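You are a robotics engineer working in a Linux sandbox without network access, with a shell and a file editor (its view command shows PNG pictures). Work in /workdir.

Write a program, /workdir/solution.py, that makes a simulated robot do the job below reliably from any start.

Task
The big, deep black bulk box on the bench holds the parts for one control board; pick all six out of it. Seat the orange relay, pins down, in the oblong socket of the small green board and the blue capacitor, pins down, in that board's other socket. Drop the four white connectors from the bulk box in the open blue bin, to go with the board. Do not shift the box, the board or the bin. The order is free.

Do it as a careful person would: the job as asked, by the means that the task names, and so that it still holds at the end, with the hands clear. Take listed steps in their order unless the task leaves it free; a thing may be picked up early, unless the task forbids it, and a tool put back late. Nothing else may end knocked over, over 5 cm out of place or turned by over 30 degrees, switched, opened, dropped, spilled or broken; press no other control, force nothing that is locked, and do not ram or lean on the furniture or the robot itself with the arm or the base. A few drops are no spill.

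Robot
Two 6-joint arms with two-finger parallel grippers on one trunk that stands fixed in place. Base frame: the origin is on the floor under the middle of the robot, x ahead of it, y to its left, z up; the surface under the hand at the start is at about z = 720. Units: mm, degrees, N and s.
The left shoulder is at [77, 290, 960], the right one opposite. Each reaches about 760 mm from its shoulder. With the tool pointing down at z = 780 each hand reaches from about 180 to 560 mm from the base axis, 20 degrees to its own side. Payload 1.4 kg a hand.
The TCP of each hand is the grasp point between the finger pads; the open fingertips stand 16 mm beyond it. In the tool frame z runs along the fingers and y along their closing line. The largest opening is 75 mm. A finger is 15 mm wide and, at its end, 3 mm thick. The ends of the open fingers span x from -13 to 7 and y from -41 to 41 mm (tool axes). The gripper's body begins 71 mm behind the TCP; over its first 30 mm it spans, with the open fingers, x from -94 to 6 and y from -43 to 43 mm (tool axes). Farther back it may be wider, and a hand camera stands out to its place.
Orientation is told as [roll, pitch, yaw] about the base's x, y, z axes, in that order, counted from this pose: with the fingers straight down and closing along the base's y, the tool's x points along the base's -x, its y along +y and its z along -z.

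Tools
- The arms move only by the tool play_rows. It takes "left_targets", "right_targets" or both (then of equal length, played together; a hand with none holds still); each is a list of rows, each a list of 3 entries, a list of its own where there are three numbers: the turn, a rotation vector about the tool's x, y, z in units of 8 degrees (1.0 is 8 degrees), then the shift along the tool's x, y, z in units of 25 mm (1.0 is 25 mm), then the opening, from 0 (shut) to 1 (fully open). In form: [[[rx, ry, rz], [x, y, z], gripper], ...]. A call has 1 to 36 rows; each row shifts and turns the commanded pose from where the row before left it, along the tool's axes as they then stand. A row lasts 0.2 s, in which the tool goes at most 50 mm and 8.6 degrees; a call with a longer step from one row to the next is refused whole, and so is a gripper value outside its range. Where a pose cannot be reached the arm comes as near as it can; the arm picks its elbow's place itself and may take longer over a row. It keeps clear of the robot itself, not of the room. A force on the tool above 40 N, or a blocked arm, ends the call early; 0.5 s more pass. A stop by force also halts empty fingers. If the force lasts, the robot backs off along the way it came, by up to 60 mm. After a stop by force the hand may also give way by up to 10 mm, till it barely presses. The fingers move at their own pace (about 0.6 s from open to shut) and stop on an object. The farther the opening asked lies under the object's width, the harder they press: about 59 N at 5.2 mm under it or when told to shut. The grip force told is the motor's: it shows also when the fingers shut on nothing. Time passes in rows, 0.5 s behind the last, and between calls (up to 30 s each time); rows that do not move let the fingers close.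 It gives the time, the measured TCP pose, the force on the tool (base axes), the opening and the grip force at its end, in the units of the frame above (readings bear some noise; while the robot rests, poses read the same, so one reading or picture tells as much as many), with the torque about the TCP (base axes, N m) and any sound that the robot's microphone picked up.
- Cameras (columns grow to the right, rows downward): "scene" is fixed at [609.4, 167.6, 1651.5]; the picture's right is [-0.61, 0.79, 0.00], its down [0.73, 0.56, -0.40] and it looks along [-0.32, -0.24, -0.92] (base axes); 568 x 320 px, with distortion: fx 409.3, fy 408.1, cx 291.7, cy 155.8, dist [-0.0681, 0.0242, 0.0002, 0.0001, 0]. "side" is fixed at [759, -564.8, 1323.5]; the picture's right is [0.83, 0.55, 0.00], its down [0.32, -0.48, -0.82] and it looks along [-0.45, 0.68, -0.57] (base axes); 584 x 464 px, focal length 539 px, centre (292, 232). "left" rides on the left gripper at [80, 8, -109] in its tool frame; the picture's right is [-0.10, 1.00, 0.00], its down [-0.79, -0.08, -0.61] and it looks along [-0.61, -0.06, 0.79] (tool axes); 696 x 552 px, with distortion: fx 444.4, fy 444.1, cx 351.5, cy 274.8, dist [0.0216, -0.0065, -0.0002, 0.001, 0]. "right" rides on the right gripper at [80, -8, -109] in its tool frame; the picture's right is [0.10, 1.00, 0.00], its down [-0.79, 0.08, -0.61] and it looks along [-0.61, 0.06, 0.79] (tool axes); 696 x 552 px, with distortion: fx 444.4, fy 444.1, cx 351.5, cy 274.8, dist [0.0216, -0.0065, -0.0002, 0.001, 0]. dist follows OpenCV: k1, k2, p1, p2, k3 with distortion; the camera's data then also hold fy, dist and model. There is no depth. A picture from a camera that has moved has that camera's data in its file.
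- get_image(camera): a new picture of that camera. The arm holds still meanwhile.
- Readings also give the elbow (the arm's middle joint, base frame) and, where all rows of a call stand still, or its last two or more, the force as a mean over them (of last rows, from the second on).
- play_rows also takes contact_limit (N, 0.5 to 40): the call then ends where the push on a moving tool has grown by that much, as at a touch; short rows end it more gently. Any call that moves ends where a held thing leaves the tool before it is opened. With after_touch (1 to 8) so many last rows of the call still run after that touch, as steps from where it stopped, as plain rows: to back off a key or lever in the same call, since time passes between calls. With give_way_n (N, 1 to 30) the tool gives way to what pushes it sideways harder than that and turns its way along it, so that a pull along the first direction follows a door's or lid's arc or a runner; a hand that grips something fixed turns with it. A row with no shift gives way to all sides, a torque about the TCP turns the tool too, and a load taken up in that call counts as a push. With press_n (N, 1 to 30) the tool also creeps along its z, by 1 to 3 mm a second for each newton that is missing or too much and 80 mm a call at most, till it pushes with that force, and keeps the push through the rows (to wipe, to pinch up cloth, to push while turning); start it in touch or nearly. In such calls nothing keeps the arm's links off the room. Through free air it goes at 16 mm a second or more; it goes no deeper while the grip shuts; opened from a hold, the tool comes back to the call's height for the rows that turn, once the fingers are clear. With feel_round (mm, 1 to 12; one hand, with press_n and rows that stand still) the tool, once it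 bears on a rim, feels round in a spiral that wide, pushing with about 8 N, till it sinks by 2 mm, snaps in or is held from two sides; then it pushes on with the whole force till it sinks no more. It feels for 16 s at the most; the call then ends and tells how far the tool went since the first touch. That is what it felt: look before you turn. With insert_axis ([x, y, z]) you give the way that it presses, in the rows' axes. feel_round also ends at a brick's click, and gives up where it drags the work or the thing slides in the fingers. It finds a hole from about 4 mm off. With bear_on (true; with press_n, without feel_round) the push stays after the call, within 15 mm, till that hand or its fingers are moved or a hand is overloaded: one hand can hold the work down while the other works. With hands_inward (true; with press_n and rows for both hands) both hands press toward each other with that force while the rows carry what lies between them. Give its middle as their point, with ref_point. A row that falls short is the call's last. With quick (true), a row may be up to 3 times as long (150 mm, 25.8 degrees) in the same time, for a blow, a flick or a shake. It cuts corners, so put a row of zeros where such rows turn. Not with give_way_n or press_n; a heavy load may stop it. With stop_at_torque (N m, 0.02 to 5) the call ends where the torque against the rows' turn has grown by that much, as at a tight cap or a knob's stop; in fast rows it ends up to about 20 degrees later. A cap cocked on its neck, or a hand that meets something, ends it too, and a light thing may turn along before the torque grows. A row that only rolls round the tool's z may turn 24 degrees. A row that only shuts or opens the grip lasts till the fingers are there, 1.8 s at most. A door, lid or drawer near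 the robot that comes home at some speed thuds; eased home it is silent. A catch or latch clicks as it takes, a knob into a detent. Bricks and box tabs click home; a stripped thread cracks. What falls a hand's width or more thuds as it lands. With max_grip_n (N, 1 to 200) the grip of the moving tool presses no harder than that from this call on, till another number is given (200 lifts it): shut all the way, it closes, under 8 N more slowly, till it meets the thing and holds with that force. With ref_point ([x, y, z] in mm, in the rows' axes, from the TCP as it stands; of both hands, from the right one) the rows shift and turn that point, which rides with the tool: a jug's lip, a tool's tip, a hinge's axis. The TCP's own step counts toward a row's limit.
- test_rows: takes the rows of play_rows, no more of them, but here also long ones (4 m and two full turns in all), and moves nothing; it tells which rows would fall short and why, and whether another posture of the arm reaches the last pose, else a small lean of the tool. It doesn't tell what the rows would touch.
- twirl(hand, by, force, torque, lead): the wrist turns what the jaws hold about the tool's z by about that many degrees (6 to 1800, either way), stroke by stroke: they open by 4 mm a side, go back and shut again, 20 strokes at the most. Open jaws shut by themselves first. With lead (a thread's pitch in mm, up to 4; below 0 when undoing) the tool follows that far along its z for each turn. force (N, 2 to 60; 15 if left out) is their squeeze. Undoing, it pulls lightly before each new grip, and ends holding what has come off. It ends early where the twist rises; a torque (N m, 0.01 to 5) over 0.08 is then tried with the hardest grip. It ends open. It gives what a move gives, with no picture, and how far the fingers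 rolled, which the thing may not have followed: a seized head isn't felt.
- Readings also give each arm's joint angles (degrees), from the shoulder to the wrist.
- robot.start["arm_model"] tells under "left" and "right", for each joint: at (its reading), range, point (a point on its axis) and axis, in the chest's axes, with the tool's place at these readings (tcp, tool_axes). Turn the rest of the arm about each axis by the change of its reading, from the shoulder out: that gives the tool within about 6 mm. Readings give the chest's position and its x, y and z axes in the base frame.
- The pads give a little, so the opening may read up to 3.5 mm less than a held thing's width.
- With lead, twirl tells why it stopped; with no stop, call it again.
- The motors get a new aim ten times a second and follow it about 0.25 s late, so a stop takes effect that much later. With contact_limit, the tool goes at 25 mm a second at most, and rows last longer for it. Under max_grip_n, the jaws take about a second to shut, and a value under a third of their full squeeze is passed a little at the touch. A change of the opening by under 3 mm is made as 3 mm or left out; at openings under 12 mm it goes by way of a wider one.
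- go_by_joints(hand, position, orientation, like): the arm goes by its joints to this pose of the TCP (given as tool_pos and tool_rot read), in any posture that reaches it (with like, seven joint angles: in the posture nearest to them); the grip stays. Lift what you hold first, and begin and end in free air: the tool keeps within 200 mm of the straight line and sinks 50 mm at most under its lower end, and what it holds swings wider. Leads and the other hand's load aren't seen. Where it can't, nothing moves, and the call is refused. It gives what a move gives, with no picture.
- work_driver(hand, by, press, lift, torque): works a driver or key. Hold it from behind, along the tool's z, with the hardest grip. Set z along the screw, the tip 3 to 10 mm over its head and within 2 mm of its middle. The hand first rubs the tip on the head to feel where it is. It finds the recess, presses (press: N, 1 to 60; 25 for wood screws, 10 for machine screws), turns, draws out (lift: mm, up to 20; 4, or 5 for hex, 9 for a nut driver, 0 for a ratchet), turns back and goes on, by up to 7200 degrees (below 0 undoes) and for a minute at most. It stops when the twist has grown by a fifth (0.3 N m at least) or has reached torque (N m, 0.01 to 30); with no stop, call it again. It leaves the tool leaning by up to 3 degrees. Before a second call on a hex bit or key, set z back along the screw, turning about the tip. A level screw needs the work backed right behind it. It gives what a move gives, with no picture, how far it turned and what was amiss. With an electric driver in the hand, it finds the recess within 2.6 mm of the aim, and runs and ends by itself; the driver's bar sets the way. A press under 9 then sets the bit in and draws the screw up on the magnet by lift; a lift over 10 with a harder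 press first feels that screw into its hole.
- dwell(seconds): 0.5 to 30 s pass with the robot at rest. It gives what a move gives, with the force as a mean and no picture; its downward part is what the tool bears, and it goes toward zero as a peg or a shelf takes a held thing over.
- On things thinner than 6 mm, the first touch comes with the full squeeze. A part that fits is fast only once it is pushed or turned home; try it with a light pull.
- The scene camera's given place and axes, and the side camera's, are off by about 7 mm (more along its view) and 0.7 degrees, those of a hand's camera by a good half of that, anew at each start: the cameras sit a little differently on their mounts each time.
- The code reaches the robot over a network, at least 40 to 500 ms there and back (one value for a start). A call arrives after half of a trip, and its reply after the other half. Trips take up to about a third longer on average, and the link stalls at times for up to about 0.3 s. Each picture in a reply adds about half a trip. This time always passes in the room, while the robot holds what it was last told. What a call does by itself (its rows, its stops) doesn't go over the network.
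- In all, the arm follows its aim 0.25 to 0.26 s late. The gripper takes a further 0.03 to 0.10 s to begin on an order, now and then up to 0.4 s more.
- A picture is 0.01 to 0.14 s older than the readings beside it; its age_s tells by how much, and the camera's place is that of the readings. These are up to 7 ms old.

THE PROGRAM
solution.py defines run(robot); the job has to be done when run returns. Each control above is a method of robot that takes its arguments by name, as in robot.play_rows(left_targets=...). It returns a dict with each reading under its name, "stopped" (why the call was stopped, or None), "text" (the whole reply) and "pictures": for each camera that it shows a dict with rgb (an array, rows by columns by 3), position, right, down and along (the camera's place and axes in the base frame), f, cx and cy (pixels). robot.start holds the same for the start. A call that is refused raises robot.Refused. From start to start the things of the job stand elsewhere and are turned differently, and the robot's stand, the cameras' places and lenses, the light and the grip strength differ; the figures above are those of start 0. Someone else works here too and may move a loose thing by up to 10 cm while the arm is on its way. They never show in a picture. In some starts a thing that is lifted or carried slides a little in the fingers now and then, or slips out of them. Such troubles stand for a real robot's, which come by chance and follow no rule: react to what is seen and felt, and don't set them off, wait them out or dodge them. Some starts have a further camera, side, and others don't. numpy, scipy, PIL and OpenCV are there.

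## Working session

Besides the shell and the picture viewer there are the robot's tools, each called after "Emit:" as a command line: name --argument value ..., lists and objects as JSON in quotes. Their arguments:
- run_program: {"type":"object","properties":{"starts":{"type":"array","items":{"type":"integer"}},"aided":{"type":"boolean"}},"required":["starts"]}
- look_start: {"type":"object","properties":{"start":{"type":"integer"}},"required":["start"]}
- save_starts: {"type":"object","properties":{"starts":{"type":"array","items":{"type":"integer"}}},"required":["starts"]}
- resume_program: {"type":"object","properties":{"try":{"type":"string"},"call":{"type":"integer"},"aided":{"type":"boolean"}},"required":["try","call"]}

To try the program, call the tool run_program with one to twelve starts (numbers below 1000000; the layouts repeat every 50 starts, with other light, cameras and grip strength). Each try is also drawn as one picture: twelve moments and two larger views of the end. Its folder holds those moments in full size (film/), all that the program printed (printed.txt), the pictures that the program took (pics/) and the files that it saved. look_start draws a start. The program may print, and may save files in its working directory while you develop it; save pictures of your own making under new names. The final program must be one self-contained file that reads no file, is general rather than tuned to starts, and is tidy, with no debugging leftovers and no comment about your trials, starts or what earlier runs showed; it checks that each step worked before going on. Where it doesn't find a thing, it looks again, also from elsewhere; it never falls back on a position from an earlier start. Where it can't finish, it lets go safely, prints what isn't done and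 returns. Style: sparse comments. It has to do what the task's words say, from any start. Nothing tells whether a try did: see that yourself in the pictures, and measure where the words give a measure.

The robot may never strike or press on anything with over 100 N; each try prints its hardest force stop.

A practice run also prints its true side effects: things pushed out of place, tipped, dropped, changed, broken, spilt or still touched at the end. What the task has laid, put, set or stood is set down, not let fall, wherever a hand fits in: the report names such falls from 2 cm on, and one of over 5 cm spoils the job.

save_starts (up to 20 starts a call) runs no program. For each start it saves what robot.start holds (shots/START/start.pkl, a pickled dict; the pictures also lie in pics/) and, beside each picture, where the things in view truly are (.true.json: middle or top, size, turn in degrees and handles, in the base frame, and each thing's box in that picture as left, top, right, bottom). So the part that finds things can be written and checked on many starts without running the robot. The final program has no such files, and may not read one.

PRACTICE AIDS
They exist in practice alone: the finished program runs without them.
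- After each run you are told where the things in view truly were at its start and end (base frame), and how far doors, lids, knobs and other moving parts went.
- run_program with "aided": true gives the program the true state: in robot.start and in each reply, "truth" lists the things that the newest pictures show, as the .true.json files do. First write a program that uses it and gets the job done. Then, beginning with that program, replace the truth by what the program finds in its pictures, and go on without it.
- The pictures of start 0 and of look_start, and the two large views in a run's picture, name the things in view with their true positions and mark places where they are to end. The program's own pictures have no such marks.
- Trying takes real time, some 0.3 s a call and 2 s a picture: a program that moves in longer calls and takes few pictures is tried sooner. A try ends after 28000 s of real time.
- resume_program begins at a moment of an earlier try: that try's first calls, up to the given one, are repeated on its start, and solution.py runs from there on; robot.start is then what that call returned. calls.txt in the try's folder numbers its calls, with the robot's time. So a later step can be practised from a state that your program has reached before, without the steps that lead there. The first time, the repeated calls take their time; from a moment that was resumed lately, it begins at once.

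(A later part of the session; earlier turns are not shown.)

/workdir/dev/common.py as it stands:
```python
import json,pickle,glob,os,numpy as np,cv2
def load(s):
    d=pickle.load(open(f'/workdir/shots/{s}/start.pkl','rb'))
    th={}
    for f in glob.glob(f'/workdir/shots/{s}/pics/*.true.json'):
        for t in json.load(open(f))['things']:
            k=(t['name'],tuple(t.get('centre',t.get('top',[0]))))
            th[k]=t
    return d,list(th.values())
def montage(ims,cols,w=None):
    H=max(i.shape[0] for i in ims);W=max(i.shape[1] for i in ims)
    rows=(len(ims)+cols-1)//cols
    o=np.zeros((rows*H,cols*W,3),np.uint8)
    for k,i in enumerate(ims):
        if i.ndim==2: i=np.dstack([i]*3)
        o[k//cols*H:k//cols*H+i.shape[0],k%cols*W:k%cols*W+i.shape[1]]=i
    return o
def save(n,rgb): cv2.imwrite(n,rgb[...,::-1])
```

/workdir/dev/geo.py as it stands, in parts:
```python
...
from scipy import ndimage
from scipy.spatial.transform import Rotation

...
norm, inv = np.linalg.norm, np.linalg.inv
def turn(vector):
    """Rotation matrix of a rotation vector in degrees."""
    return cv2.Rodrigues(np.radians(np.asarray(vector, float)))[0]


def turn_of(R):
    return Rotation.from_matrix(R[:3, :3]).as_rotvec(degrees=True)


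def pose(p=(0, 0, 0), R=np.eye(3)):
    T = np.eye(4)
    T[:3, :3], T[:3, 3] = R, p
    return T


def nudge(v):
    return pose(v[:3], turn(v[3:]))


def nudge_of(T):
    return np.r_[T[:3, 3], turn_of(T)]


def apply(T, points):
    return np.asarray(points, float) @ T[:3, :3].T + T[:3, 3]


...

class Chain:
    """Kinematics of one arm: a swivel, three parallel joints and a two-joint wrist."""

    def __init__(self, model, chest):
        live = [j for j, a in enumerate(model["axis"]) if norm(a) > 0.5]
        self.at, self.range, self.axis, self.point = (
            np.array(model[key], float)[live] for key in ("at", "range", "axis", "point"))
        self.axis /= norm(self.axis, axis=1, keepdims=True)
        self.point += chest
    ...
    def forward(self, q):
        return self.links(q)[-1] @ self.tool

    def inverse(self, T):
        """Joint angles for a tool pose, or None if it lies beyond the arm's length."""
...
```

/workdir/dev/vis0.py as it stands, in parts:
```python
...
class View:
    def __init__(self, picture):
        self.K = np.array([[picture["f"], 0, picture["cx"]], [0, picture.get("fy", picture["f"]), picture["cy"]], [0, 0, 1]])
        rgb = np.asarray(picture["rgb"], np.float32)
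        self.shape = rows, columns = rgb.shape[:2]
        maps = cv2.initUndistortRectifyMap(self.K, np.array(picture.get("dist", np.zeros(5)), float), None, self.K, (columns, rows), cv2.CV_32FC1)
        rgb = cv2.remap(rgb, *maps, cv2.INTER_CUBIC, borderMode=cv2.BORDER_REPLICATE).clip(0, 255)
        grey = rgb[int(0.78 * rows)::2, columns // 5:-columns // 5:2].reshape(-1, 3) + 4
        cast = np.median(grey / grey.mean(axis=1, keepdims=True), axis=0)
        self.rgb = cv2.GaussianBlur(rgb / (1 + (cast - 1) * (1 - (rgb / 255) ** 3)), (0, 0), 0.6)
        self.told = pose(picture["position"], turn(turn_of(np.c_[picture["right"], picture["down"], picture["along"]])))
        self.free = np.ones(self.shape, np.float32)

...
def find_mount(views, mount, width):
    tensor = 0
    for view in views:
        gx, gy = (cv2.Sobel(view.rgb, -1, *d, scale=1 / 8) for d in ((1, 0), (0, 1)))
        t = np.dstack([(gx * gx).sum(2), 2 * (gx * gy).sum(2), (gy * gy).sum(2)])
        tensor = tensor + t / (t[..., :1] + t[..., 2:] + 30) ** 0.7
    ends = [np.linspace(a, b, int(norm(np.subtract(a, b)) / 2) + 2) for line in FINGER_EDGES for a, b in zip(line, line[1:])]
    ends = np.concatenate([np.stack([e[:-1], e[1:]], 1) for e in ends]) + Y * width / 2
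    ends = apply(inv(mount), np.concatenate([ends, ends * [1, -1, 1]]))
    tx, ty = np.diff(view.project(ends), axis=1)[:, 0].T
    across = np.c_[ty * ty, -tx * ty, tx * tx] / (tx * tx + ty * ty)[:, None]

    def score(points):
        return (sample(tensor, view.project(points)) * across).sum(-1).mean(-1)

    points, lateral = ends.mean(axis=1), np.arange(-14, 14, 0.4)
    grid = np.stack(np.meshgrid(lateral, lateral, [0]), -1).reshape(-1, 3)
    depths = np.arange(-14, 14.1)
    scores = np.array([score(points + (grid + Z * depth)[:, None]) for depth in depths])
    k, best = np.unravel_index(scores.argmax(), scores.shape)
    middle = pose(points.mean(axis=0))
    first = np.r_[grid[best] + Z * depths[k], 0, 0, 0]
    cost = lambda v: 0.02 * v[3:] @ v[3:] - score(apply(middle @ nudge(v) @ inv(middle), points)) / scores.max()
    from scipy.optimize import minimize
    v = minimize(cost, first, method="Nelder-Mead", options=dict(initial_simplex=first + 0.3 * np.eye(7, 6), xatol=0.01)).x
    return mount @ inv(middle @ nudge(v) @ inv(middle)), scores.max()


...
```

```bash
cd /workdir/dev; mkdir -p src; python3 - <<'E'
g=open('geo.py').read()
head='''"""Seat the relay and the capacitor on the control board and put the connectors in the bin.

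The hand cameras fit outline models of the things. A filter uses these fits to learn how each arm's
readings err, so that every grasp and insertion is steered by what the camera sees. Units: mm, degrees.
"""
'''
g=g.replace("from scipy.spatial","from scipy.optimize import minimize\nfrom scipy.spatial")
a,b=g.split("class Chain:")
open('src/1_geo.py','w').write(head+a)
open('src/4_chain.py','w').write("class Chain:"+b+"\n\n")
E
cat > src/2_kinds.py <<'E'
def block(size, low, high, at=(0, 0), bevel=0.0):
    a, b = size[0] / 2, size[1] / 2
    return np.array([[at[0] + i * x, at[1] + j * y, z] for z in {low, high}
                     for x, y in {(a - bevel, b), (a, b - bevel)} for i in (-1, 1) for j in (-1, 1)])


def drum(radius, low, high, at=(0, 0), sides=24):
    angles = (np.arange(sides) + 0.5) * 2 * np.pi / sides
    return np.array([[at[0] + radius * np.cos(a), at[1] + radius * np.sin(a), z] for z in {low, high} for a in angles])


def solid(size, low, high, at=(0, 0)):
    """A cuboid as its middle and its half sizes."""
    return np.array([[*at, (low + high) / 2], [size[0] / 2, size[1] / 2, (high - low) / 2]])


def walls(size, thick):
    a, b, height = size
    return [s for side in (-0.5, 0.5) for s in (solid((thick, b), 0, height, (side * (a - thick), 0)),
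                                                solid((a, thick), 0, height, (0, side * (b - thick))))]


class Kind:
    """A thing's model, with its origin under its middle.

    shapes: convex corner sets, each with the colour weights that fall across its outline.
    """

    def __init__(self, name, size, shapes, solids=None):
        self.name, self.size, self.shapes = name, np.array(size, float), shapes
        self.small = solids is None
        self.solids = [solid(size, 0, size[2])] if self.small else solids
        self.middle = Z * size[2] / 2


DARK, LIGHT, ORANGE = (0, -1, 0), (1, 0, 0), (0.8, -0.2, -0.6)
GREEN, BLUE, VIOLET = (0, 1, -1), (-0.4, -0.5, 1), (0, -1, 1)
RIM, BOARD_TOP, FLOOR = 6, 8, 4
RELAY_SOCKET, CAPACITOR_SOCKET = (-35, 12), (25, 12)

RELAY = Kind("relay", (29, 15, 24), [(block((29, 15), 4, 24, bevel=0.4), ORANGE)])
CAPACITOR = Kind("capacitor", (18, 18, 28), [(drum(9, 4, 27.5), BLUE), (drum(7, 28, 28), LIGHT)])
CONNECTOR = Kind("connector", (18, 14, 16), [(block((18, 14), 3, 16, bevel=0.4), LIGHT)])
BOX = Kind("box", (240, 280, 85), [(block((240, 280), 85, 85, bevel=4), DARK)], walls((240, 280, 85), 8))
BIN = Kind("bin", (210, 150, 50), [(block((210, 150), 50, 50, bevel=5), VIOLET)], walls((210, 150, 50), 8))
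BOARD = Kind("board", (130, 90, BOARD_TOP),
             [(block((130, 90), BOARD_TOP, BOARD_TOP), GREEN),
              (block((37.4, 23.4), BOARD_TOP, BOARD_TOP + RIM, RELAY_SOCKET), DARK),
              (drum(13.7, BOARD_TOP, BOARD_TOP + RIM, CAPACITOR_SOCKET, 12), DARK),
              (block((14.4, 12.4), BOARD_TOP, BOARD_TOP + 1.5, (20, -22)), DARK),
              (block((8, 26), BOARD_TOP, BOARD_TOP + 2.5, (57, 0)), DARK)],
             [solid((130, 90), 0, BOARD_TOP), solid((38, 24), 0, BOARD_TOP + RIM, RELAY_SOCKET),
              solid((26, 26), 0, BOARD_TOP + RIM, CAPACITOR_SOCKET)])
SOCKETS = {RELAY: pose((*RELAY_SOCKET, BOARD_TOP)), CAPACITOR: pose((*CAPACITOR_SOCKET, BOARD_TOP))}

# The gripper in tool axes; a finger's y counts from its pad.
OPEN, TIP = 75.0, 16.0
DOWN = np.diag([-1.0, 1, -1])
FINGER_EDGES = ([(6, 12.7, -25), (6, 7.7, -12.5), (6, 3.1, 13.9)],
                [(5, 0, TIP), (-4.7, 0, TIP), (-20, 0, -0.9), (-39.7, 1.5, -22.8)])
FINGER_SECTIONS = np.array([(TIP, -5, 6, 3), (-12.5, -31, 6, 8), (-27, -48, 6, 14), (-55, -48, 6, 25)])  # z, x from, to, y


E
cat > src/3_vis.py <<'E'
def sample(image, uv):
    uv = np.clip(uv, -9999, 9999).astype(np.float32)
    if uv.ndim == 3:
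        return cv2.remap(image, uv, None, cv2.INTER_LINEAR)
    return cv2.remap(image, uv[None], None, cv2.INTER_LINEAR)[0]


def told_pose(picture):
    return pose(picture["position"], turn(turn_of(np.c_[picture["right"], picture["down"], picture["along"]])))


class View:
    """A hand camera's picture, undistorted and colour-balanced on the grey gripper."""

    def __init__(self, picture):
        f = picture["f"]
        self.K = np.array([[f, 0, picture["cx"]], [0, picture.get("fy", f), picture["cy"]], [0, 0, 1]])
        rgb = np.asarray(picture["rgb"], np.float32)
        rows, columns = rgb.shape[:2]
        lens = np.array(picture.get("dist", np.zeros(5)), float)
        maps = cv2.initUndistortRectifyMap(self.K, lens, None, self.K, (columns, rows), cv2.CV_32FC1)
        rgb = cv2.remap(rgb, *maps, cv2.INTER_CUBIC, borderMode=cv2.BORDER_REPLICATE).clip(0, 255)
        grey = rgb[int(0.78 * rows)::2, columns // 5:-columns // 5:2].reshape(-1, 3) + 4
        cast = np.median(grey / grey.mean(axis=1, keepdims=True), axis=0)
        self.rgb = cv2.GaussianBlur(rgb / (1 + (cast - 1) * (1 - (rgb / 255) ** 3)), (0, 0), 0.6)
        self.free = np.pad(np.ones((rows - 12, columns - 12), np.float32), 6)

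    def project(self, points):
        return points[..., :2] / np.maximum(points[..., 2:], 1e-3) * np.diag(self.K)[:2] + self.K[:2, 2]

    def mask_gripper(self, mount, width):
        sections = [[(x, y + width / 2, z) for x in xs for y in (0, thick)] for z, *xs, thick in FINGER_SECTIONS]
        pieces = [np.array(a + b) * [1, side, 1] for a, b in zip(sections, sections[1:]) for side in (-1, 1)]
        for corners in pieces + [block((60, 300), -70, -54, (-24, 0))]:
            hull = cv2.convexHull(self.project(apply(inv(mount), corners)).round().astype(np.int32))
            cv2.fillConvexPoly(self.free, hull, 0)
            cv2.polylines(self.free, [hull], True, 0, 3)

    def sees(self, points, blocks=()):
        """Which points (camera axes) are in the picture and behind neither the gripper nor one of the blocks."""
        seen = sample(self.free, self.project(points)) > 0.99
        for into, half in blocks:
            rays = points[seen] @ into[:3, :3].T + 1e-9
            a, b = (-half - into[:3, 3]) / rays, (half - into[:3, 3]) / rays
            enter, leave = np.minimum(a, b).max(axis=1), np.maximum(a, b).min(axis=1)
            seen[seen] = (enter > leave) | (enter > 1) | (leave < 0)
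        return seen


def find_mount(views, mount):
    """The camera's true place on the tool, from the outlines of the open fingers."""
    tensor = 0
    for view in views:
        gx, gy = (cv2.Sobel(view.rgb, -1, *d, scale=1 / 8) for d in ((1, 0), (0, 1)))
        t = np.dstack([(gx * gx).sum(2), 2 * (gx * gy).sum(2), (gy * gy).sum(2)])
        tensor = tensor + t / (t[..., :1] + t[..., 2:] + 30) ** 0.7
    lines = [np.linspace(a, b, int(norm(np.subtract(a, b)) / 2) + 2) for e in FINGER_EDGES for a, b in zip(e, e[1:])]
    ends = np.concatenate([np.stack([line[:-1], line[1:]], 1) for line in lines]) + Y * OPEN / 2
    ends = apply(inv(mount), np.concatenate([ends, ends * [1, -1, 1]]))
    tx, ty = np.diff(views[0].project(ends), axis=1)[:, 0].T
    across = np.c_[ty * ty, -tx * ty, tx * tx] / (tx * tx + ty * ty)[:, None]
    shift = np.zeros(3)
    for span, step in ((16, 0.4), (1.5, 0.08)):
        lateral = np.arange(-span, span, step)
        grid = np.stack(np.meshgrid(np.arange(-span, span, 2.5 * step), lateral, lateral, indexing="ij")[::-1], -1)
        grid = shift + grid.reshape(len(grid), -1, 1, 3)
        scores = [(sample(tensor, views[0].project(ends.mean(axis=1) + g)) * across).sum(axis=(1, 2)) for g in grid]
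        shift = grid.reshape(-1, 3)[np.argmax(scores)]
    return mount @ pose(-shift)


def outline(view, T, shapes):
    """Points along the shapes' outlines: place on the thing, outward normal in the picture, colour weights."""
    found = [np.zeros((0, 8))]
    for corners, tint in shapes:
        faces_away = np.ptp(corners[:, 2]) == 0 and apply(T, corners[0]) @ T[:3, 2] > -25
        corners = corners[apply(T, corners)[:, 2] > 30]
        if len(corners) < 3 or faces_away:
            continue
        uv = view.project(apply(T, corners))
        ring = cv2.convexHull(uv.astype(np.float32), returnPoints=False).ravel()
        ring = np.append(ring, ring[0])
        step = np.diff(uv[ring], axis=0)
        length = norm(step, axis=1) + 1e-9
        way = np.append(0, np.cumsum(length))
        place = np.interp(np.arange(1, way[-1] - 0.1, max(2.5, way[-1] / 200)), way, np.arange(len(ring)))
        i, part = place.astype(int), (place % 1)[:, None]
        found.append(np.hstack([corners[ring[i]] * (1 - part) + corners[ring[i + 1]] * part,
                                step[i, ::-1] * [1, -1] / length[i, None], np.tile(tint, (len(i), 1))]))
    return np.split(np.concatenate(found), [3, 5], axis=1)


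def edges(view, uv, normals, tints, reach):
    """Offset and strength of the best edge along each normal."""
    steps = np.arange(-reach - 1.5, reach + 1.6, 0.5)
    profile = (sample(view.rgb, uv[:, None] + steps[:, None] * normals[:, None]) @ tints[:, :, None])[..., 0]
    fall, steps = (profile[:, :-4] + profile[:, 1:-3] - profile[:, 3:-1] - profile[:, 4:]) / 3, steps[3:-3]
    a, b, c = fall[:, :-2], fall[:, 1:-1], fall[:, 2:]
    peak = b * (b > a) * (b >= c)
    k = np.arange(len(uv)), (peak * np.exp(-(steps / reach) ** 2 / 2)).argmax(axis=1)
    return steps[k[1]] + np.clip((c - a)[k] / (abs(2 * b - a - c)[k] + 1e-6), -1, 1) / 4, peak[k]


class Fit:
    """The pose T (camera axes) at which a kind's outlines lie on the picture's edges.

    quality: the share of the visible outline that has an edge; seen: the share that is visible.
    """

    def __init__(self, view, kind, guess, spread, reaches, blocks=()):
        self.T, self.quality, self.seen, self.surprise = guess, 0.0, 0.0, 0.0
        prior = inv(spread)
        for reach in reaches:
            points, normals, tints = outline(view, self.T, kind.shapes)
            seen = view.sees(apply(self.T, points), blocks) if len(points) else []
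            if np.sum(seen) < 12:
                return
            points, normals, tints = points[seen], normals[seen], tints[seen]
            P = apply(self.T, points)
            offset, strength = edges(view, view.project(P), normals, tints, reach)
            pull = np.c_[normals, -(normals * P[:, :2]).sum(1) / P[:, 2]] * view.K[0, 0] / P[:, 2:] @ self.T[:3, :3]
            J = np.c_[pull, np.radians(np.cross(points, pull))]
            trust = np.clip(strength / 4 - 0.5, 0, 1)
            variance = (0.15 * reach) ** 2 * max(1, len(points) / (10 * len(kind.shapes)))
            step, moved = np.zeros(6), nudge_of(inv(guess) @ self.T)
            for scale in reach * np.array([1, 0.6, 0.4, 0.25]):
                weight = trust / (1 + ((offset - J @ step) / scale) ** 2) / variance
                self.info = J.T @ (J * weight[:, None])
                step = np.linalg.solve(self.info + prior, J.T @ (weight * offset) - prior @ moved)
            self.T = self.T @ nudge(step)
        self.moved = moved + step
        self.surprise = self.moved @ prior @ self.moved
        self.quality, self.seen = np.mean(trust / (1 + (offset - J @ step) ** 4)), seen.mean()


def bench_grid(step, z):
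    return np.stack(np.meshgrid(np.arange(120, 860, step), np.arange(-480, 480, step), [z]), -1)[:, :, 0]


def guess_large(view, camera, kind, bench):
    """The place on the bench where a box's or the board's outlines gather most edges."""
    step = 2 if kind is BOARD else 4
    grid = bench_grid(step, bench + kind.size[2])
    points = apply(inv(camera), grid)
    plan, seen = sample(view.rgb, view.project(points)), ndimage.binary_erosion(view.sees(points), iterations=2)
    flux = {}
    for tint in {tint for _, tint in kind.shapes}:
        gy, gx = np.gradient(cv2.GaussianBlur(plan @ np.float32(tint), (0, 0), 1))
        gain = seen / (np.hypot(gx, gy) + (6 if tint == DARK else 3))
        flux[tint] = -np.gradient(gx * gain, axis=1) - np.gradient(gy * gain, axis=0)
    half, best = int(norm(kind.size[:2]) / 2 / step) + 2, []
    for yaw in range(0, 360 if kind is BOARD else 180, 4 if kind is BOARD else 2):
        R, score = turn(Z * yaw), 0
        for tint, image in flux.items():
            stencil = np.zeros((2 * half + 1, 2 * half + 1), np.float32)
            for corners in (c for c, t in kind.shapes if t == tint):
                cv2.fillConvexPoly(stencil, cv2.convexHull(np.int32((corners @ R.T)[:, :2] / step + half + 0.5)), 1)
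            score = score + cv2.filter2D(image, -1, stencil, borderType=cv2.BORDER_CONSTANT)
        best.append((score.max(), pose(grid.reshape(-1, 3)[score.argmax()] - Z * kind.size[2], R)))
    return max(best, key=lambda b: b[0])[1]


def likeness(rgb, kind):
    """How much each pixel has a part's colour, from 0 to 1."""
    hue, saturation, value = cv2.split(cv2.cvtColor(rgb, cv2.COLOR_RGB2HSV))
    if kind is CONNECTOR:
        return np.clip(rgb.min(axis=2) / 120 * (1 - 1.5 * saturation), 0, 2)
    tone, least = (27, 0.25) if kind is RELAY else (203, 0.3)
    return (np.clip((22 - abs(hue - tone)) / 8, 0, 1) * np.clip((saturation - least) / 0.2, 0, 1)
            * np.clip(value / 30 - 1.3, 0, 1))


def guess_small(view, camera, kind, z, blocks):
    """Places at height z with a patch of a part's colour and size, the clearest first."""
    grid = bench_grid(2, z)
    points = apply(inv(camera), grid)
    seen = np.float32(view.sees(points, blocks))
    plan = sample(likeness(view.rgb, kind), view.project(points)) * seen
    near, around = (cv2.GaussianBlur(plan, (0, 0), s) / (cv2.GaussianBlur(seen, (0, 0), s) + 0.05) for s in (3.5, 9))
    score = (near - around) * seen
    peaks = (score == ndimage.maximum_filter(score, 9)) & (score > 0.1)
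    return grid[peaks][np.argsort(-score[peaks])]


def resting_poses(kind):
    """The ways a part can rest on a level surface, with its middle over the origin; upright comes first."""
    rolls = {RELAY: (0 * X, 90 * X, 90 * Y, 180 * X), CAPACITOR: (0 * X, 90 * X, 180 * X), CONNECTOR: (0 * X, 90 * X, 90 * Y)}
    for roll in rolls[kind]:
        R = turn(roll)
        lying = abs(R[2, 2]) < 0.5
        span = 360 if lying and kind is not CONNECTOR else 1 if kind is CAPACITOR else 180
        yield [pose(Z * abs(R[2] @ kind.size) / 2, turn(Z * yaw) @ R) @ pose(-kind.middle) for yaw in range(0, span, 20)]


E
cat > src/5_scene.py <<'E'
class Thing:
    def __init__(self, kind, slot):
        self.kind, self.slot = kind, slot
        self.T = None
        self.fresh = False

    @property
    def middle(self):
        return apply(self.T, self.kind.middle)

    @property
    def upright(self):
        return self.T[2, 2] > 0.95

    def covers(self, point, margin=0.0):
        return self.T is not None and (abs(apply(inv(self.T), point)[:2]) < self.kind.size[:2] / 2 + margin).all()


def own_axes(T, sigmas):
    """Covariance of a nudge in T's own axes, from standard deviations along and about its parent's axes."""
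    R = np.kron(np.eye(2), T[:3, :3])
    return R.T @ np.diag(np.square(sigmas)) @ R


class Scene:
    """Kalman filter over the arms' reading errors, the bench's height and the things' poses."""

    ARM_SIGMAS = [1, 2.5, 2.5, 2.5, 1.5, 1.5, 0.4, 0.4, 0.8, 0.8, 0.25, 0.25, 0.25]  # joint offsets, sags, camera turn
    SAG = np.array([0.5, 0.5, 1.5, 2.5])
    PLAY = [0.7, 0.7, 0.7, 0.15, 0.15, 0.15]
    SLOTS = {"left": np.arange(7, 20), "right": np.arange(20, 33)}

    def __init__(self):
        kinds = [BOARD, BOX, RELAY, CAPACITOR] + [CONNECTOR] * 4 + [BIN]
        self.things = [Thing(kind, np.arange(6) + 33 + 6 * i) for i, kind in enumerate(kinds)]
        self.board, self.box, self.relay, self.capacitor, *self.connectors, self.bin = self.things
        self.P = np.diag(np.square(self.PLAY + [3] + self.ARM_SIGMAS * 2 + [1] * 6 * len(kinds)))
        self.x = np.zeros(len(self.P))

    @property
    def bench(self):
        return 720 + self.x[6]

    def known(self, but=None):
        return [t for t in self.things if t.T is not None and t is not but]

    def tool(self, arm, q, x=None):
        """Where the tool truly is when the joints read q."""
        errors, chain = (self.x if x is None else x)[self.SLOTS[arm.side]], arm.chain
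        links = chain.links(q)
        weight_at = apply(links[-1] @ chain.tool, (-44, 0, -110))
        levers = [np.linalg.det([links[j][:3, :3] @ chain.axis[j], weight_at - apply(links[j], chain.point[j]), -Z])
                  for j in range(1, 5)]
        return chain.forward(q + errors[:6] + np.r_[0, (self.SAG + errors[6:10]) * levers / 100, 0])

    def camera(self, arm, x=None):
        """The camera's pose at the arm's newest picture."""
        x = self.x if x is None else x
        twist = pose(Z * TIP, turn(x[self.SLOTS[arm.side][10:]])) @ pose(-Z * TIP)
        return self.tool(arm, arm.q, x) @ nudge(x[:6]) @ twist @ arm.mount

    def ground(self, point):
        """Height of the surface under a point."""
        if self.box.covers(point) or self.bin.covers(point):
            return self.bench + FLOOR
        return self.bench + (BOARD_TOP if self.board.covers(point) else 0)

    def reset(self, slot, spread):
        self.x[slot] = self.P[slot] = self.P[:, slot] = 0
        self.P[np.ix_(slot, slot)] = spread

    def put(self, thing, T, shift=15.0, lift=0.3):
        thing.T = T
        self.reset(thing.slot, own_axes(T, [shift, shift, lift, lift, lift, 10]))

    def blocks(self, but=None, grown=0.0):
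        """The solids of the known things, each as the transform into it and its half sizes."""
        return [(inv(t.T @ pose(middle)), half + grown) for t in self.known(but) for middle, half in t.kind.solids]


class Look:
    """One picture, which updates the scene: it follows the known things and finds the others on request."""

    GOOD = {BOARD: 0.55, BOX: 0.3, BIN: 0.3, RELAY: 0.7, CAPACITOR: 0.6, CONNECTOR: 0.65}

    def __init__(self, scene, arm, view):
        self.scene, self.arm, self.view = scene, arm, view
        view.mask_gripper(arm.mount, arm.width)
        scene.reset(np.arange(6), np.diag(np.square(scene.PLAY)))
        self.slot = np.r_[0:6, scene.SLOTS[arm.side]]
        camera = self.camera
        self.sways = [camera @ inv(scene.camera(arm, scene.x + 0.01 * (np.arange(len(scene.x)) == i))) for i in self.slot]
        for thing in scene.things:
            thing.fresh = False
        for thing in scene.known():
            self.follow(thing)

    @property
    def camera(self):
        return self.scene.camera(self.arm)

    def blocks(self, thing, near=None):
        """What may hide the thing, in camera axes; with near, only what lies close to the ray to that point."""
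        camera = self.camera
        blocks = [(into @ camera, half) for into, half in self.scene.blocks(thing, 0.7)]
        if self.arm.held:
            blocks.append((inv(self.arm.hold @ pose(self.arm.held.kind.middle)) @ self.arm.mount, self.arm.held.kind.size / 2 + 1))
        if near is None:
            return blocks
        ray = np.linspace(0 * X, apply(inv(camera), near), 30)
        return [(into, half) for into, half in blocks if (abs(apply(into, ray)) < half + 30).all(axis=1).any()]

    def sensitivity(self, thing):
        H = np.zeros((6, len(self.scene.x)))
        H[:, self.slot] = np.array([nudge_of(inv(thing.T) @ sway @ thing.T) for sway in self.sways]).T / 0.01
        H[:, thing.slot] = np.eye(6)
        H[:3, 6] = thing.T[2, :3]
        blur = [1, 1, 1.5, 0.5, 0.5, 0.3] if thing.kind in (BOX, BIN) else [0.1] * 6
        return H, H @ self.scene.P @ H.T + np.diag(np.square(blur))

    def fit(self, thing, reach=0):
        guess, spread = inv(self.camera) @ thing.T, self.sensitivity(thing)[1]
        reach = reach or 4 + 2 * np.sqrt(np.trace(spread[:3, :3])) * self.view.K[0, 0] / max(guess[2, 3], 100)
        reaches = [r for r in (24, 12, 6, 3, 2, 2) if r < 1.5 * reach]
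        blocks = self.blocks(thing, thing.middle if thing.kind.small else None)
        return Fit(self.view, thing.kind, guess, spread, reaches, blocks)

    def accept(self, thing, fit):
        scene = self.scene
        H, spread = self.sensitivity(thing)
        PH = scene.P @ H.T
        change = PH @ np.linalg.solve(spread, fit.moved)
        scene.P -= PH @ fit.info @ inv(np.eye(6) + spread @ fit.info) @ PH.T
        scene.P = (scene.P + scene.P.T) / 2
        scene.x += change
        for other in scene.known():
            other.T = pose(Z * change[6]) @ other.T @ nudge(change[other.slot])
        thing.fresh = True

    def follow(self, thing):
        """Refine a known thing's pose, or forget it where it should show and does not."""
        fit, good = self.fit(thing), self.GOOD[thing.kind]
        DBG.append((thing, "follow", fit))
        if fit.seen < (0.6 if thing.kind.small else 0.25):
            return
        if fit.quality > good and fit.surprise < 22:
            return self.accept(thing, fit)
        if thing.kind in (BOX, BIN) and (fit.seen < 0.6 or fit.quality > good / 2):
            return
        self.scene.put(thing, thing.T, 5)
        fit = self.fit(thing, 12)
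        DBG.append((thing, "loose", fit))
        if fit.quality > good and fit.surprise < 22:
            return self.accept(thing, fit)
        thing.T = None

    def find_large(self, thing, seen=0.55):
        """Find the board, box or bin; gives its likeliest place even where too little of it shows."""
        guess = guess_large(self.view, self.camera, thing.kind, self.scene.bench)
        self.scene.put(thing, guess, 30, 0.1)
        fit = self.fit(thing, 6 if thing.kind is BOARD else 12)
        DBG.append((thing, "find", fit))
        if fit.quality > self.GOOD[thing.kind] + 0.1 and fit.seen > seen and fit.surprise < 30:
            self.accept(thing, fit)
        else:
            thing.T = None
        return guess[:3, 3] if fit.quality > self.GOOD[thing.kind] else None

    def find_small(self, things, where):
        """Find parts of one kind at places that pass the test where."""
        scene, things = self.scene, [t for t in things if t.T is None and t is not self.arm.held]
        if not things:
            return
        kind, camera = things[0].kind, self.camera
        places = guess_small(self.view, camera, kind, scene.bench + FLOOR + 0.55 * kind.size[2], self.blocks(None))
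        for ray in [apply(inv(camera), place) for place in places if where(place)][:len(things) + 4]:
            thing, fits, camera = things[0], [], self.camera
            for penalty, rests in zip((0, 0.06, 0.06, 0.1), resting_poses(kind)):
                eye, way = camera[:3, 3], camera[:3, :3] @ ray
                ground = scene.ground(eye + way)
                place = eye + way * (ground + apply(rests[0], kind.middle)[2] + 1 - eye[2]) / way[2]
                scene.put(thing, pose((*place[:2], ground)))
                level, blocks = self.sensitivity(thing)[1], self.blocks(thing, place)
                for rest in rests:
                    R = np.kron(np.eye(2), rest[:3, :3])
                    fit = Fit(self.view, kind, inv(camera) @ thing.T @ rest, R.T @ level @ R, (12, 6, 3, 2), blocks)
                    fits.append((fit.quality - penalty - 0.004 * fit.surprise, fit.T, thing.T @ rest))
            _, T, rest = max(fits, key=lambda f: f[0])
            T = camera @ T
            scene.put(thing, pose((*T[:2, 3], rest[2, 3]), turn(Z * turn_of(T @ inv(rest))[2]) @ rest[:3, :3]), 30)
            fit = self.fit(thing, 6)
            DBG.append((thing, "find", fit))
            crowded = any(t.kind.small and norm(t.middle - thing.middle) < 12 for t in scene.known(thing))
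            if fit.quality > self.GOOD[kind] + 0.05 and fit.seen > 0.6 and fit.surprise < 22 and not crowded:
                self.accept(things.pop(0), fit)
            else:
                thing.T = None
            if not things:
                return


DBG = []
E
cat > build.sh <<'E'
cd /workdir/dev; cat src/*.py > sol.py; cat sol.py $@ > ../solution.py
E
sh build.sh; cat > t4.py <<'E'
from sol import *
import sol
from common import *
import time,sys
np.set_printoptions(precision=1,suppress=True,sign=' ',floatmode='fixed',linewidth=200)
class A: pass
def mk(st,h,pics):
    a=A();a.side=h;a.chain=Chain(st['arm_model'][h],np.array([0,0,960.]));a.told=inv(a.chain.tool)@told_pose(st['pictures'][h]);a.held=None
    a.mount=find_mount([View(p) for p in pics],a.told);return a
def look(sc,a,p,w=75):
    a.width=w;a.q=a.chain.inverse(told_pose(p)@inv(a.told));return Look(sc,a,View(p))
def dbg(): 
    s=' '.join(f"{t.kind.name[:3]}{'' if k=='follow' else '*'+k[0]}:{f.quality*100:.0f}/{f.seen*100:.0f}/{f.surprise:.0f}" for t,k,f in DBG if f.seen>0);DBG.clear();return s
if __name__=='__main__':
  out={}
  for s in (1,9,18):
    st,L=pickle.load(open(f'../runs/007_start{s}/log.pkl','rb'));L=[(h,75,st['pictures'][h]) for h in('right','left')]+L[:-1]
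    arms={h:mk(st,h,[l[2] for l in L if l[0]==h][:3]) for h in('left','right')}
    sc=Scene();rec=[]
    for i,(h,w,p) in enumerate(L):
        t=time.time();lk=look(sc,arms[h],p,w)
        for th in(sc.board,sc.box,sc.bin):
            if th.T is None: lk.find_large(th)
        for g in([sc.relay],[sc.capacitor],sc.connectors): lk.find_small(g,lambda p:sc.box.covers(p,-8))
        rec.append((h,arms[h].q,lk.view,lk.camera,[(k,inv(lk.camera)@t.T,lk.blocks(t)) for k,t in enumerate(sc.things) if t.fresh]))
        d=dbg()
        if s==int(sys.argv[1]): print(i,h[0],f'{time.time()-t:.1f}',d)
    print(sc.x[6:33],*[t.T[:3,3] for t in sc.known()])
    out[s]=(arms,sc,rec)
  pickle.dump(out,open('/tmp/t4.pkl','wb'))
E
python3 t4.py 9
```

```text
[-2.3  0.8  0.3  3.4 -1.8 -1.7  0.1 -0.7 -1.2 -1.4 -1.4 -0.4  0.0 -0.0  0.4 -2.3  1.9 -2.8 -1.2  0.4 -0.2 -0.6 -0.9 -1.3  0.2 -0.1 -0.0] [ 397.1 -153.7  717.7] [ 380.3   66.2  717.8] [ 352.9   51.2  721.6] [ 413.0   49.6  752.3] [ 414.5  144.3  720.8] [ 418.6  104.4  720.4] [ 360.1  145.6  721.2] [ 354.3  105.9  721.1] [598.1 -36.4 717.5]
0 r 2.3 boa*f:88/100/3 box*f:76/66/4 bin*f:68/82/3 rel*f:99/100/0 cap*f:96/81/3 con*f:100/100/0 con*f:100/75/0 con*f:99/100/0 con*f:96/100/0
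1 l 0.6 box:36/74/7 rel:5/100/1 rel*l:25/100/2 cap:33/100/14 cap*l:31/100/2 con:34/100/9 con*l:35/100/1 con:22/100/7 con*l:25/100/1 con:33/100/1 con*l:33/100/0 con:32/100/22 con*l:57/100/5 rel*f:99/100/1 cap*f:100/100/2 con*f:97/100/1 con*f:99/100/0 con*f:99/100/0 con*f:98/100/0
2 l 0.1 box:58/26/17 rel:99/62/14 cap:99/100/30 cap*l:98/100/7 con:97/100/8 con:93/100/1 con:97/100/2 con:81/100/14
3 r 0.0 boa:90/95/16 bin:47/31/3
4 r 0.1 boa:76/100/8 box:96/12/1 bin:63/60/2
5 r 0.1 boa:90/88/4 bin:57/42/6
6 r 0.1 boa:80/92/4 box:88/21/1 bin:69/52/1
7 r 0.2 boa:92/84/8 box:59/13/2 con:26/74/5 con*l:29/69/2 bin:73/80/2 con*f:100/65/0
8 r 0.1 boa:92/87/3 box:77/49/5 con:100/78/0 con:22/100/4 con*l:97/96/5 bin:77/70/2
9 r 0.1 boa:87/94/2 box:67/48/4 con:98/82/1 con:49/71/22 con*l:78/100/5 bin:76/62/2
10 r 0.1 boa:88/94/3 box:73/44/3 con:86/81/2 con:7/83/0 con*l:90/78/4 bin:90/60/1
11 r 0.4 box:99/44/4 rel:7/100/3 rel*l:8/100/0 cap:4/100/2 cap*l:4/96/0 con:92/100/10 con:92/100/3 con:82/100/4 con:91/100/5 rel*f:98/100/2 cap*f:38/60/0
12 r 0.2 box:97/58/2 rel:98/100/7 con:98/100/2 con:92/100/0 con:92/100/1 con:94/100/0 bin:92/7/8 cap*f:73/100/3
13 r 0.1 box:97/61/2 rel:98/100/3 cap:78/100/3 con:97/100/2 con:91/100/0 con:89/100/1 con:99/100/0 bin:86/24/7
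14 r 0.1 box:85/62/6 rel:99/71/2 cap:88/100/5 con:99/100/2 con:99/100/0 con:96/100/3 con:89/100/4 bin:80/21/2
15 r 0.1 box:83/58/8 rel:99/100/1 cap:89/100/2 con:98/100/1 con:100/100/0 con:98/100/1 con:88/100/3 bin:53/34/3
16 r 0.1 box:76/50/3 rel:95/100/1 cap:81/100/2 con:98/100/1 con:99/100/0 con:91/100/1 con:84/100/6 bin:63/57/3
17 r 0.1 boa:76/31/11 box:68/47/31 rel:97/100/9 cap:75/100/3 con:95/100/2 con:99/100/0 con:93/100/1 con:90/100/4 bin:94/42/3
18 r 0.1 box:92/44/5 rel:98/65/7 cap:76/83/2 con:99/100/3 con:97/100/1 con:97/61/2 con:94/77/1 bin:76/84/2
19 r 0.1 boa:82/97/6 box:87/12/1 bin:68/20/3
20 l 0.6 box:76/34/6 rel:12/100/4 rel*l:17/100/1 cap:2/100/2 cap*l:7/100/1 con:0/18/0 con:22/100/9 con*l:21/100/1 con:38/67/11 con*l:38/64/1 con:26/100/19 con*l:23/100/1 bin:0/10/0 rel*f:99/100/4 cap*f:81/100/0 con*f:88/100/1 con*f:90/89/2 con*f:79/100/1
21 l 0.1 box:1/22/0 rel:100/100/1 cap:71/100/0 con:34/19/14 con:90/100/5 con:77/57/1 con:84/100/3
22 l 0.3 boa:82/69/67 boa*l:86/67/19 box:73/36/12 rel:96/100/29 rel*l:99/100/2 cap:81/100/28 cap*l:82/100/2 con:17/100/11 con*l:24/100/2 con:90/100/24 con*l:91/100/1 con:76/44/23 con:91/100/24 con*l:91/100/1 bin:44/16/0 con*f:95/100/1
23 l 0.1 boa:88/41/7 box:75/55/10 rel:100/100/4 cap:83/100/2 con:96/100/1 con:87/100/1 con:93/93/40 con*l:93/93/1 con:88/100/1 bin:63/24/4
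24 l 0.1 boa:82/47/27 boa*l:86/47/5 box:47/24/7 rel:97/100/22 cap:82/100/3 con:100/100/3 con:83/100/2 con:71/100/3 con:77/100/1
25 l 0.1 box:92/14/29 rel:100/100/18 cap:87/100/3 con:91/100/1 con:96/100/5 con:99/100/5 con:74/100/2
26 l 0.1 boa:89/28/3 box:95/48/33 rel:100/100/0 cap:87/100/1 con:98/100/2 con:89/100/2 con:99/100/0 con:85/100/1 bin:83/50/25
27 l 0.1 box:94/38/40 rel:99/100/5 cap:84/100/1 con:98/100/0 con:99/100/1 con:99/100/3 con:96/100/1 bin:73/38/17
28 l 0.1 box:92/62/5 rel:99/67/8 cap:88/100/3 con:98/100/0 con:92/100/3 con:91/100/4 con:99/100/1 bin:76/31/9
29 l 0.1 box:91/63/2 rel:100/92/6 cap:90/100/1 con:98/100/0 con:97/100/1 con:90/100/1 con:99/100/0 bin:85/14/6
30 l 0.1 boa:82/93/6 box:90/40/21 bin:72/68/15
31 l 0.1 boa:88/97/14 box:94/15/10 cap:85/90/3 bin:97/14/4
32 l 0.1 box:100/13/1 rel:99/100/6 cap:84/100/1 con:97/90/0 con:91/100/1 con:96/100/3 con:95/100/1 bin:84/6/2
33 l 0.1 rel:99/100/4 cap:92/63/0 con:89/100/0 con:94/100/1 con:94/100/2 con:95/46/5
34 l 0.1 rel:99/100/17 cap:95/39/1 con:82/100/1 con:98/100/2 con:95/100/1 con:99/37/2
35 l 0.1 rel:99/100/3 cap:87/100/1 con:82/63/1 con:96/87/1 con:77/100/0 con:92/100/2
[-0.5 -2.2  0.5 -0.7  2.8 -2.8  1.1 -0.5 -0.0 -1.0 -1.1 -0.2 -0.2  0.0  1.3 -3.2  0.8 -3.0 -0.2 -3.9  0.0 -0.2 -1.0 -0.9  0.8 -0.1 -0.2] [ 402.6 -219.2  719.9] [ 373.9  114.8  719.5] [ 350.8   58.0  722.7] [ 410.5   59.1  723.3] [ 408.7  153.8  722.2] [ 343.2  106.0  731.1] [ 344.6  152.7  731.0] [ 411.5  105.1  731.1] [592.1 -32.5 719.4]
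[ 1.5  0.3 -2.5  1.6 -1.7 -1.6  1.1 -0.2 -0.4 -1.3 -2.0  0.0 -0.4  0.1 -0.2 -3.9  1.8 -0.9  0.8  2.2  0.1 -0.4 -0.6 -1.3 -0.1 -0.3  0.1] [ 376.7 -178.8  721.5] [ 426.9  156.6  721.5] [ 407.2  100.8  725.4] [ 466.8  100.0  757.3] [ 408.0  155.4  724.7] [ 471.9  154.6  724.7] [ 413.3  195.1  724.7] [ 467.4  194.2  724.8] [ 641.6    3.3  721.4]
```

```bash
cd /workdir; ls; ls dev dev/src runs; cat dev/build.sh; wc -l dev/src/*; cat dev/src/1_geo.py dev/src/2_kinds.py
```

```text
dev
pics
runs
shots
solution.py
start0
dev:
ba.pkl
ba.py
build.sh
common.py
em.py
fg.py
fr.py
geo.py
gt.py
sol.py
src
t1.py
t2.py
t3.py
t4.py
vis0.py
wb.py

dev/src:
1_geo.py
2_kinds.py
3_vis.py
4_chain.py
5_scene.py

runs:
003_start1
004_start1
004_start2
005_start2
006_start2
007_start1
007_start18
007_start9
cd /workdir/dev; cat src/*.py > sol.py; cat sol.py $@ > ../solution.py
   50 dev/src/1_geo.py
   63 dev/src/2_kinds.py
  194 dev/src/3_vis.py
   47 dev/src/4_chain.py
  202 dev/src/5_scene.py
  556 total
"""Seat the relay and the capacitor on the control board and put the connectors in the bin.

The hand cameras fit outline models of the things. A filter uses these fits to learn how each arm's
readings err, so that every grasp and insertion is steered by what the camera sees. Units: mm, degrees.
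"""
import cv2
import numpy as np
from scipy import ndimage
from scipy.optimize import minimize
from scipy.spatial.transform import Rotation

X, Y, Z = np.eye(3)
norm, inv = np.linalg.norm, np.linalg.inv


def turn(vector):
    """Rotation matrix of a rotation vector in degrees."""
    return cv2.Rodrigues(np.radians(np.asarray(vector, float)))[0]


def turn_of(R):
    return Rotation.from_matrix(R[:3, :3]).as_rotvec(degrees=True)


def pose(p=(0, 0, 0), R=np.eye(3)):
    T = np.eye(4)
    T[:3, :3], T[:3, 3] = R, p
    return T


def nudge(v):
    return pose(v[:3], turn(v[3:]))


def nudge_of(T):
    return np.r_[T[:3, 3], turn_of(T)]


def apply(T, points):
    return np.asarray(points, float) @ T[:3, :3].T + T[:3, 3]


def wrap(angle, period=360):
    return (angle + period / 2) % period - period / 2


def angle_about(axis, a, b):
    return np.degrees(np.arctan2(np.linalg.det([axis, a, b]), a @ b - (a @ axis) * (b @ axis)))


def block(size, low, high, at=(0, 0), bevel=0.0):
    a, b = size[0] / 2, size[1] / 2
    return np.array([[at[0] + i * x, at[1] + j * y, z] for z in {low, high}
                     for x, y in {(a - bevel, b), (a, b - bevel)} for i in (-1, 1) for j in (-1, 1)])


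def drum(radius, low, high, at=(0, 0), sides=24):
    angles = (np.arange(sides) + 0.5) * 2 * np.pi / sides
    return np.array([[at[0] + radius * np.cos(a), at[1] + radius * np.sin(a), z] for z in {low, high} for a in angles])


def solid(size, low, high, at=(0, 0)):
    """A cuboid as its middle and its half sizes."""
    return np.array([[*at, (low + high) / 2], [size[0] / 2, size[1] / 2, (high - low) / 2]])


def walls(size, thick):
    a, b, height = size
    return [s for side in (-0.5, 0.5) for s in (solid((thick, b), 0, height, (side * (a - thick), 0)),
                                                solid((a, thick), 0, height, (0, side * (b - thick))))]


class Kind:
    """A thing's model, with its origin under its middle.

    shapes: convex corner sets, each with the colour weights that fall across its outline.
    """

    def __init__(self, name, size, shapes, solids=None):
        self.name, self.size, self.shapes = name, np.array(size, float), shapes
        self.small = solids is None
        self.solids = [solid(size, 0, size[2])] if self.small else solids
        self.middle = Z * size[2] / 2


DARK, LIGHT, ORANGE = (0, -1, 0), (1, 0, 0), (0.8, -0.2, -0.6)
GREEN, BLUE, VIOLET = (0, 1, -1), (-0.4, -0.5, 1), (0, -1, 1)
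RIM, BOARD_TOP, FLOOR = 6, 8, 4
RELAY_SOCKET, CAPACITOR_SOCKET = (-35, 12), (25, 12)

RELAY = Kind("relay", (29, 15, 24), [(block((29, 15), 4, 24, bevel=0.4), ORANGE)])
CAPACITOR = Kind("capacitor", (18, 18, 28), [(drum(9, 4, 27.5), BLUE), (drum(7, 28, 28), LIGHT)])
CONNECTOR = Kind("connector", (18, 14, 16), [(block((18, 14), 3, 16, bevel=0.4), LIGHT)])
BOX = Kind("box", (240, 280, 85), [(block((240, 280), 85, 85, bevel=4), DARK)], walls((240, 280, 85), 8))
BIN = Kind("bin", (210, 150, 50), [(block((210, 150), 50, 50, bevel=5), VIOLET)], walls((210, 150, 50), 8))
BOARD = Kind("board", (130, 90, BOARD_TOP),
             [(block((130, 90), BOARD_TOP, BOARD_TOP), GREEN),
              (block((37.4, 23.4), BOARD_TOP, BOARD_TOP + RIM, RELAY_SOCKET), DARK),
              (drum(13.7, BOARD_TOP, BOARD_TOP + RIM, CAPACITOR_SOCKET, 12), DARK),
              (block((14.4, 12.4), BOARD_TOP, BOARD_TOP + 1.5, (20, -22)), DARK),
              (block((8, 26), BOARD_TOP, BOARD_TOP + 2.5, (57, 0)), DARK)],
             [solid((130, 90), 0, BOARD_TOP), solid((38, 24), 0, BOARD_TOP + RIM, RELAY_SOCKET),
              solid((26, 26), 0, BOARD_TOP + RIM, CAPACITOR_SOCKET)])
SOCKETS = {RELAY: pose((*RELAY_SOCKET, BOARD_TOP)), CAPACITOR: pose((*CAPACITOR_SOCKET, BOARD_TOP))}

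# The gripper in tool axes; a finger's y counts from its pad.
OPEN, TIP = 75.0, 16.0
DOWN = np.diag([-1.0, 1, -1])
FINGER_EDGES = ([(6, 12.7, -25), (6, 7.7, -12.5), (6, 3.1, 13.9)],
                [(5, 0, TIP), (-4.7, 0, TIP), (-20, 0, -0.9), (-39.7, 1.5, -22.8)])
FINGER_SECTIONS = np.array([(TIP, -5, 6, 3), (-12.5, -31, 6, 8), (-27, -48, 6, 14), (-55, -48, 6, 25)])  # z, x from, to, y
```

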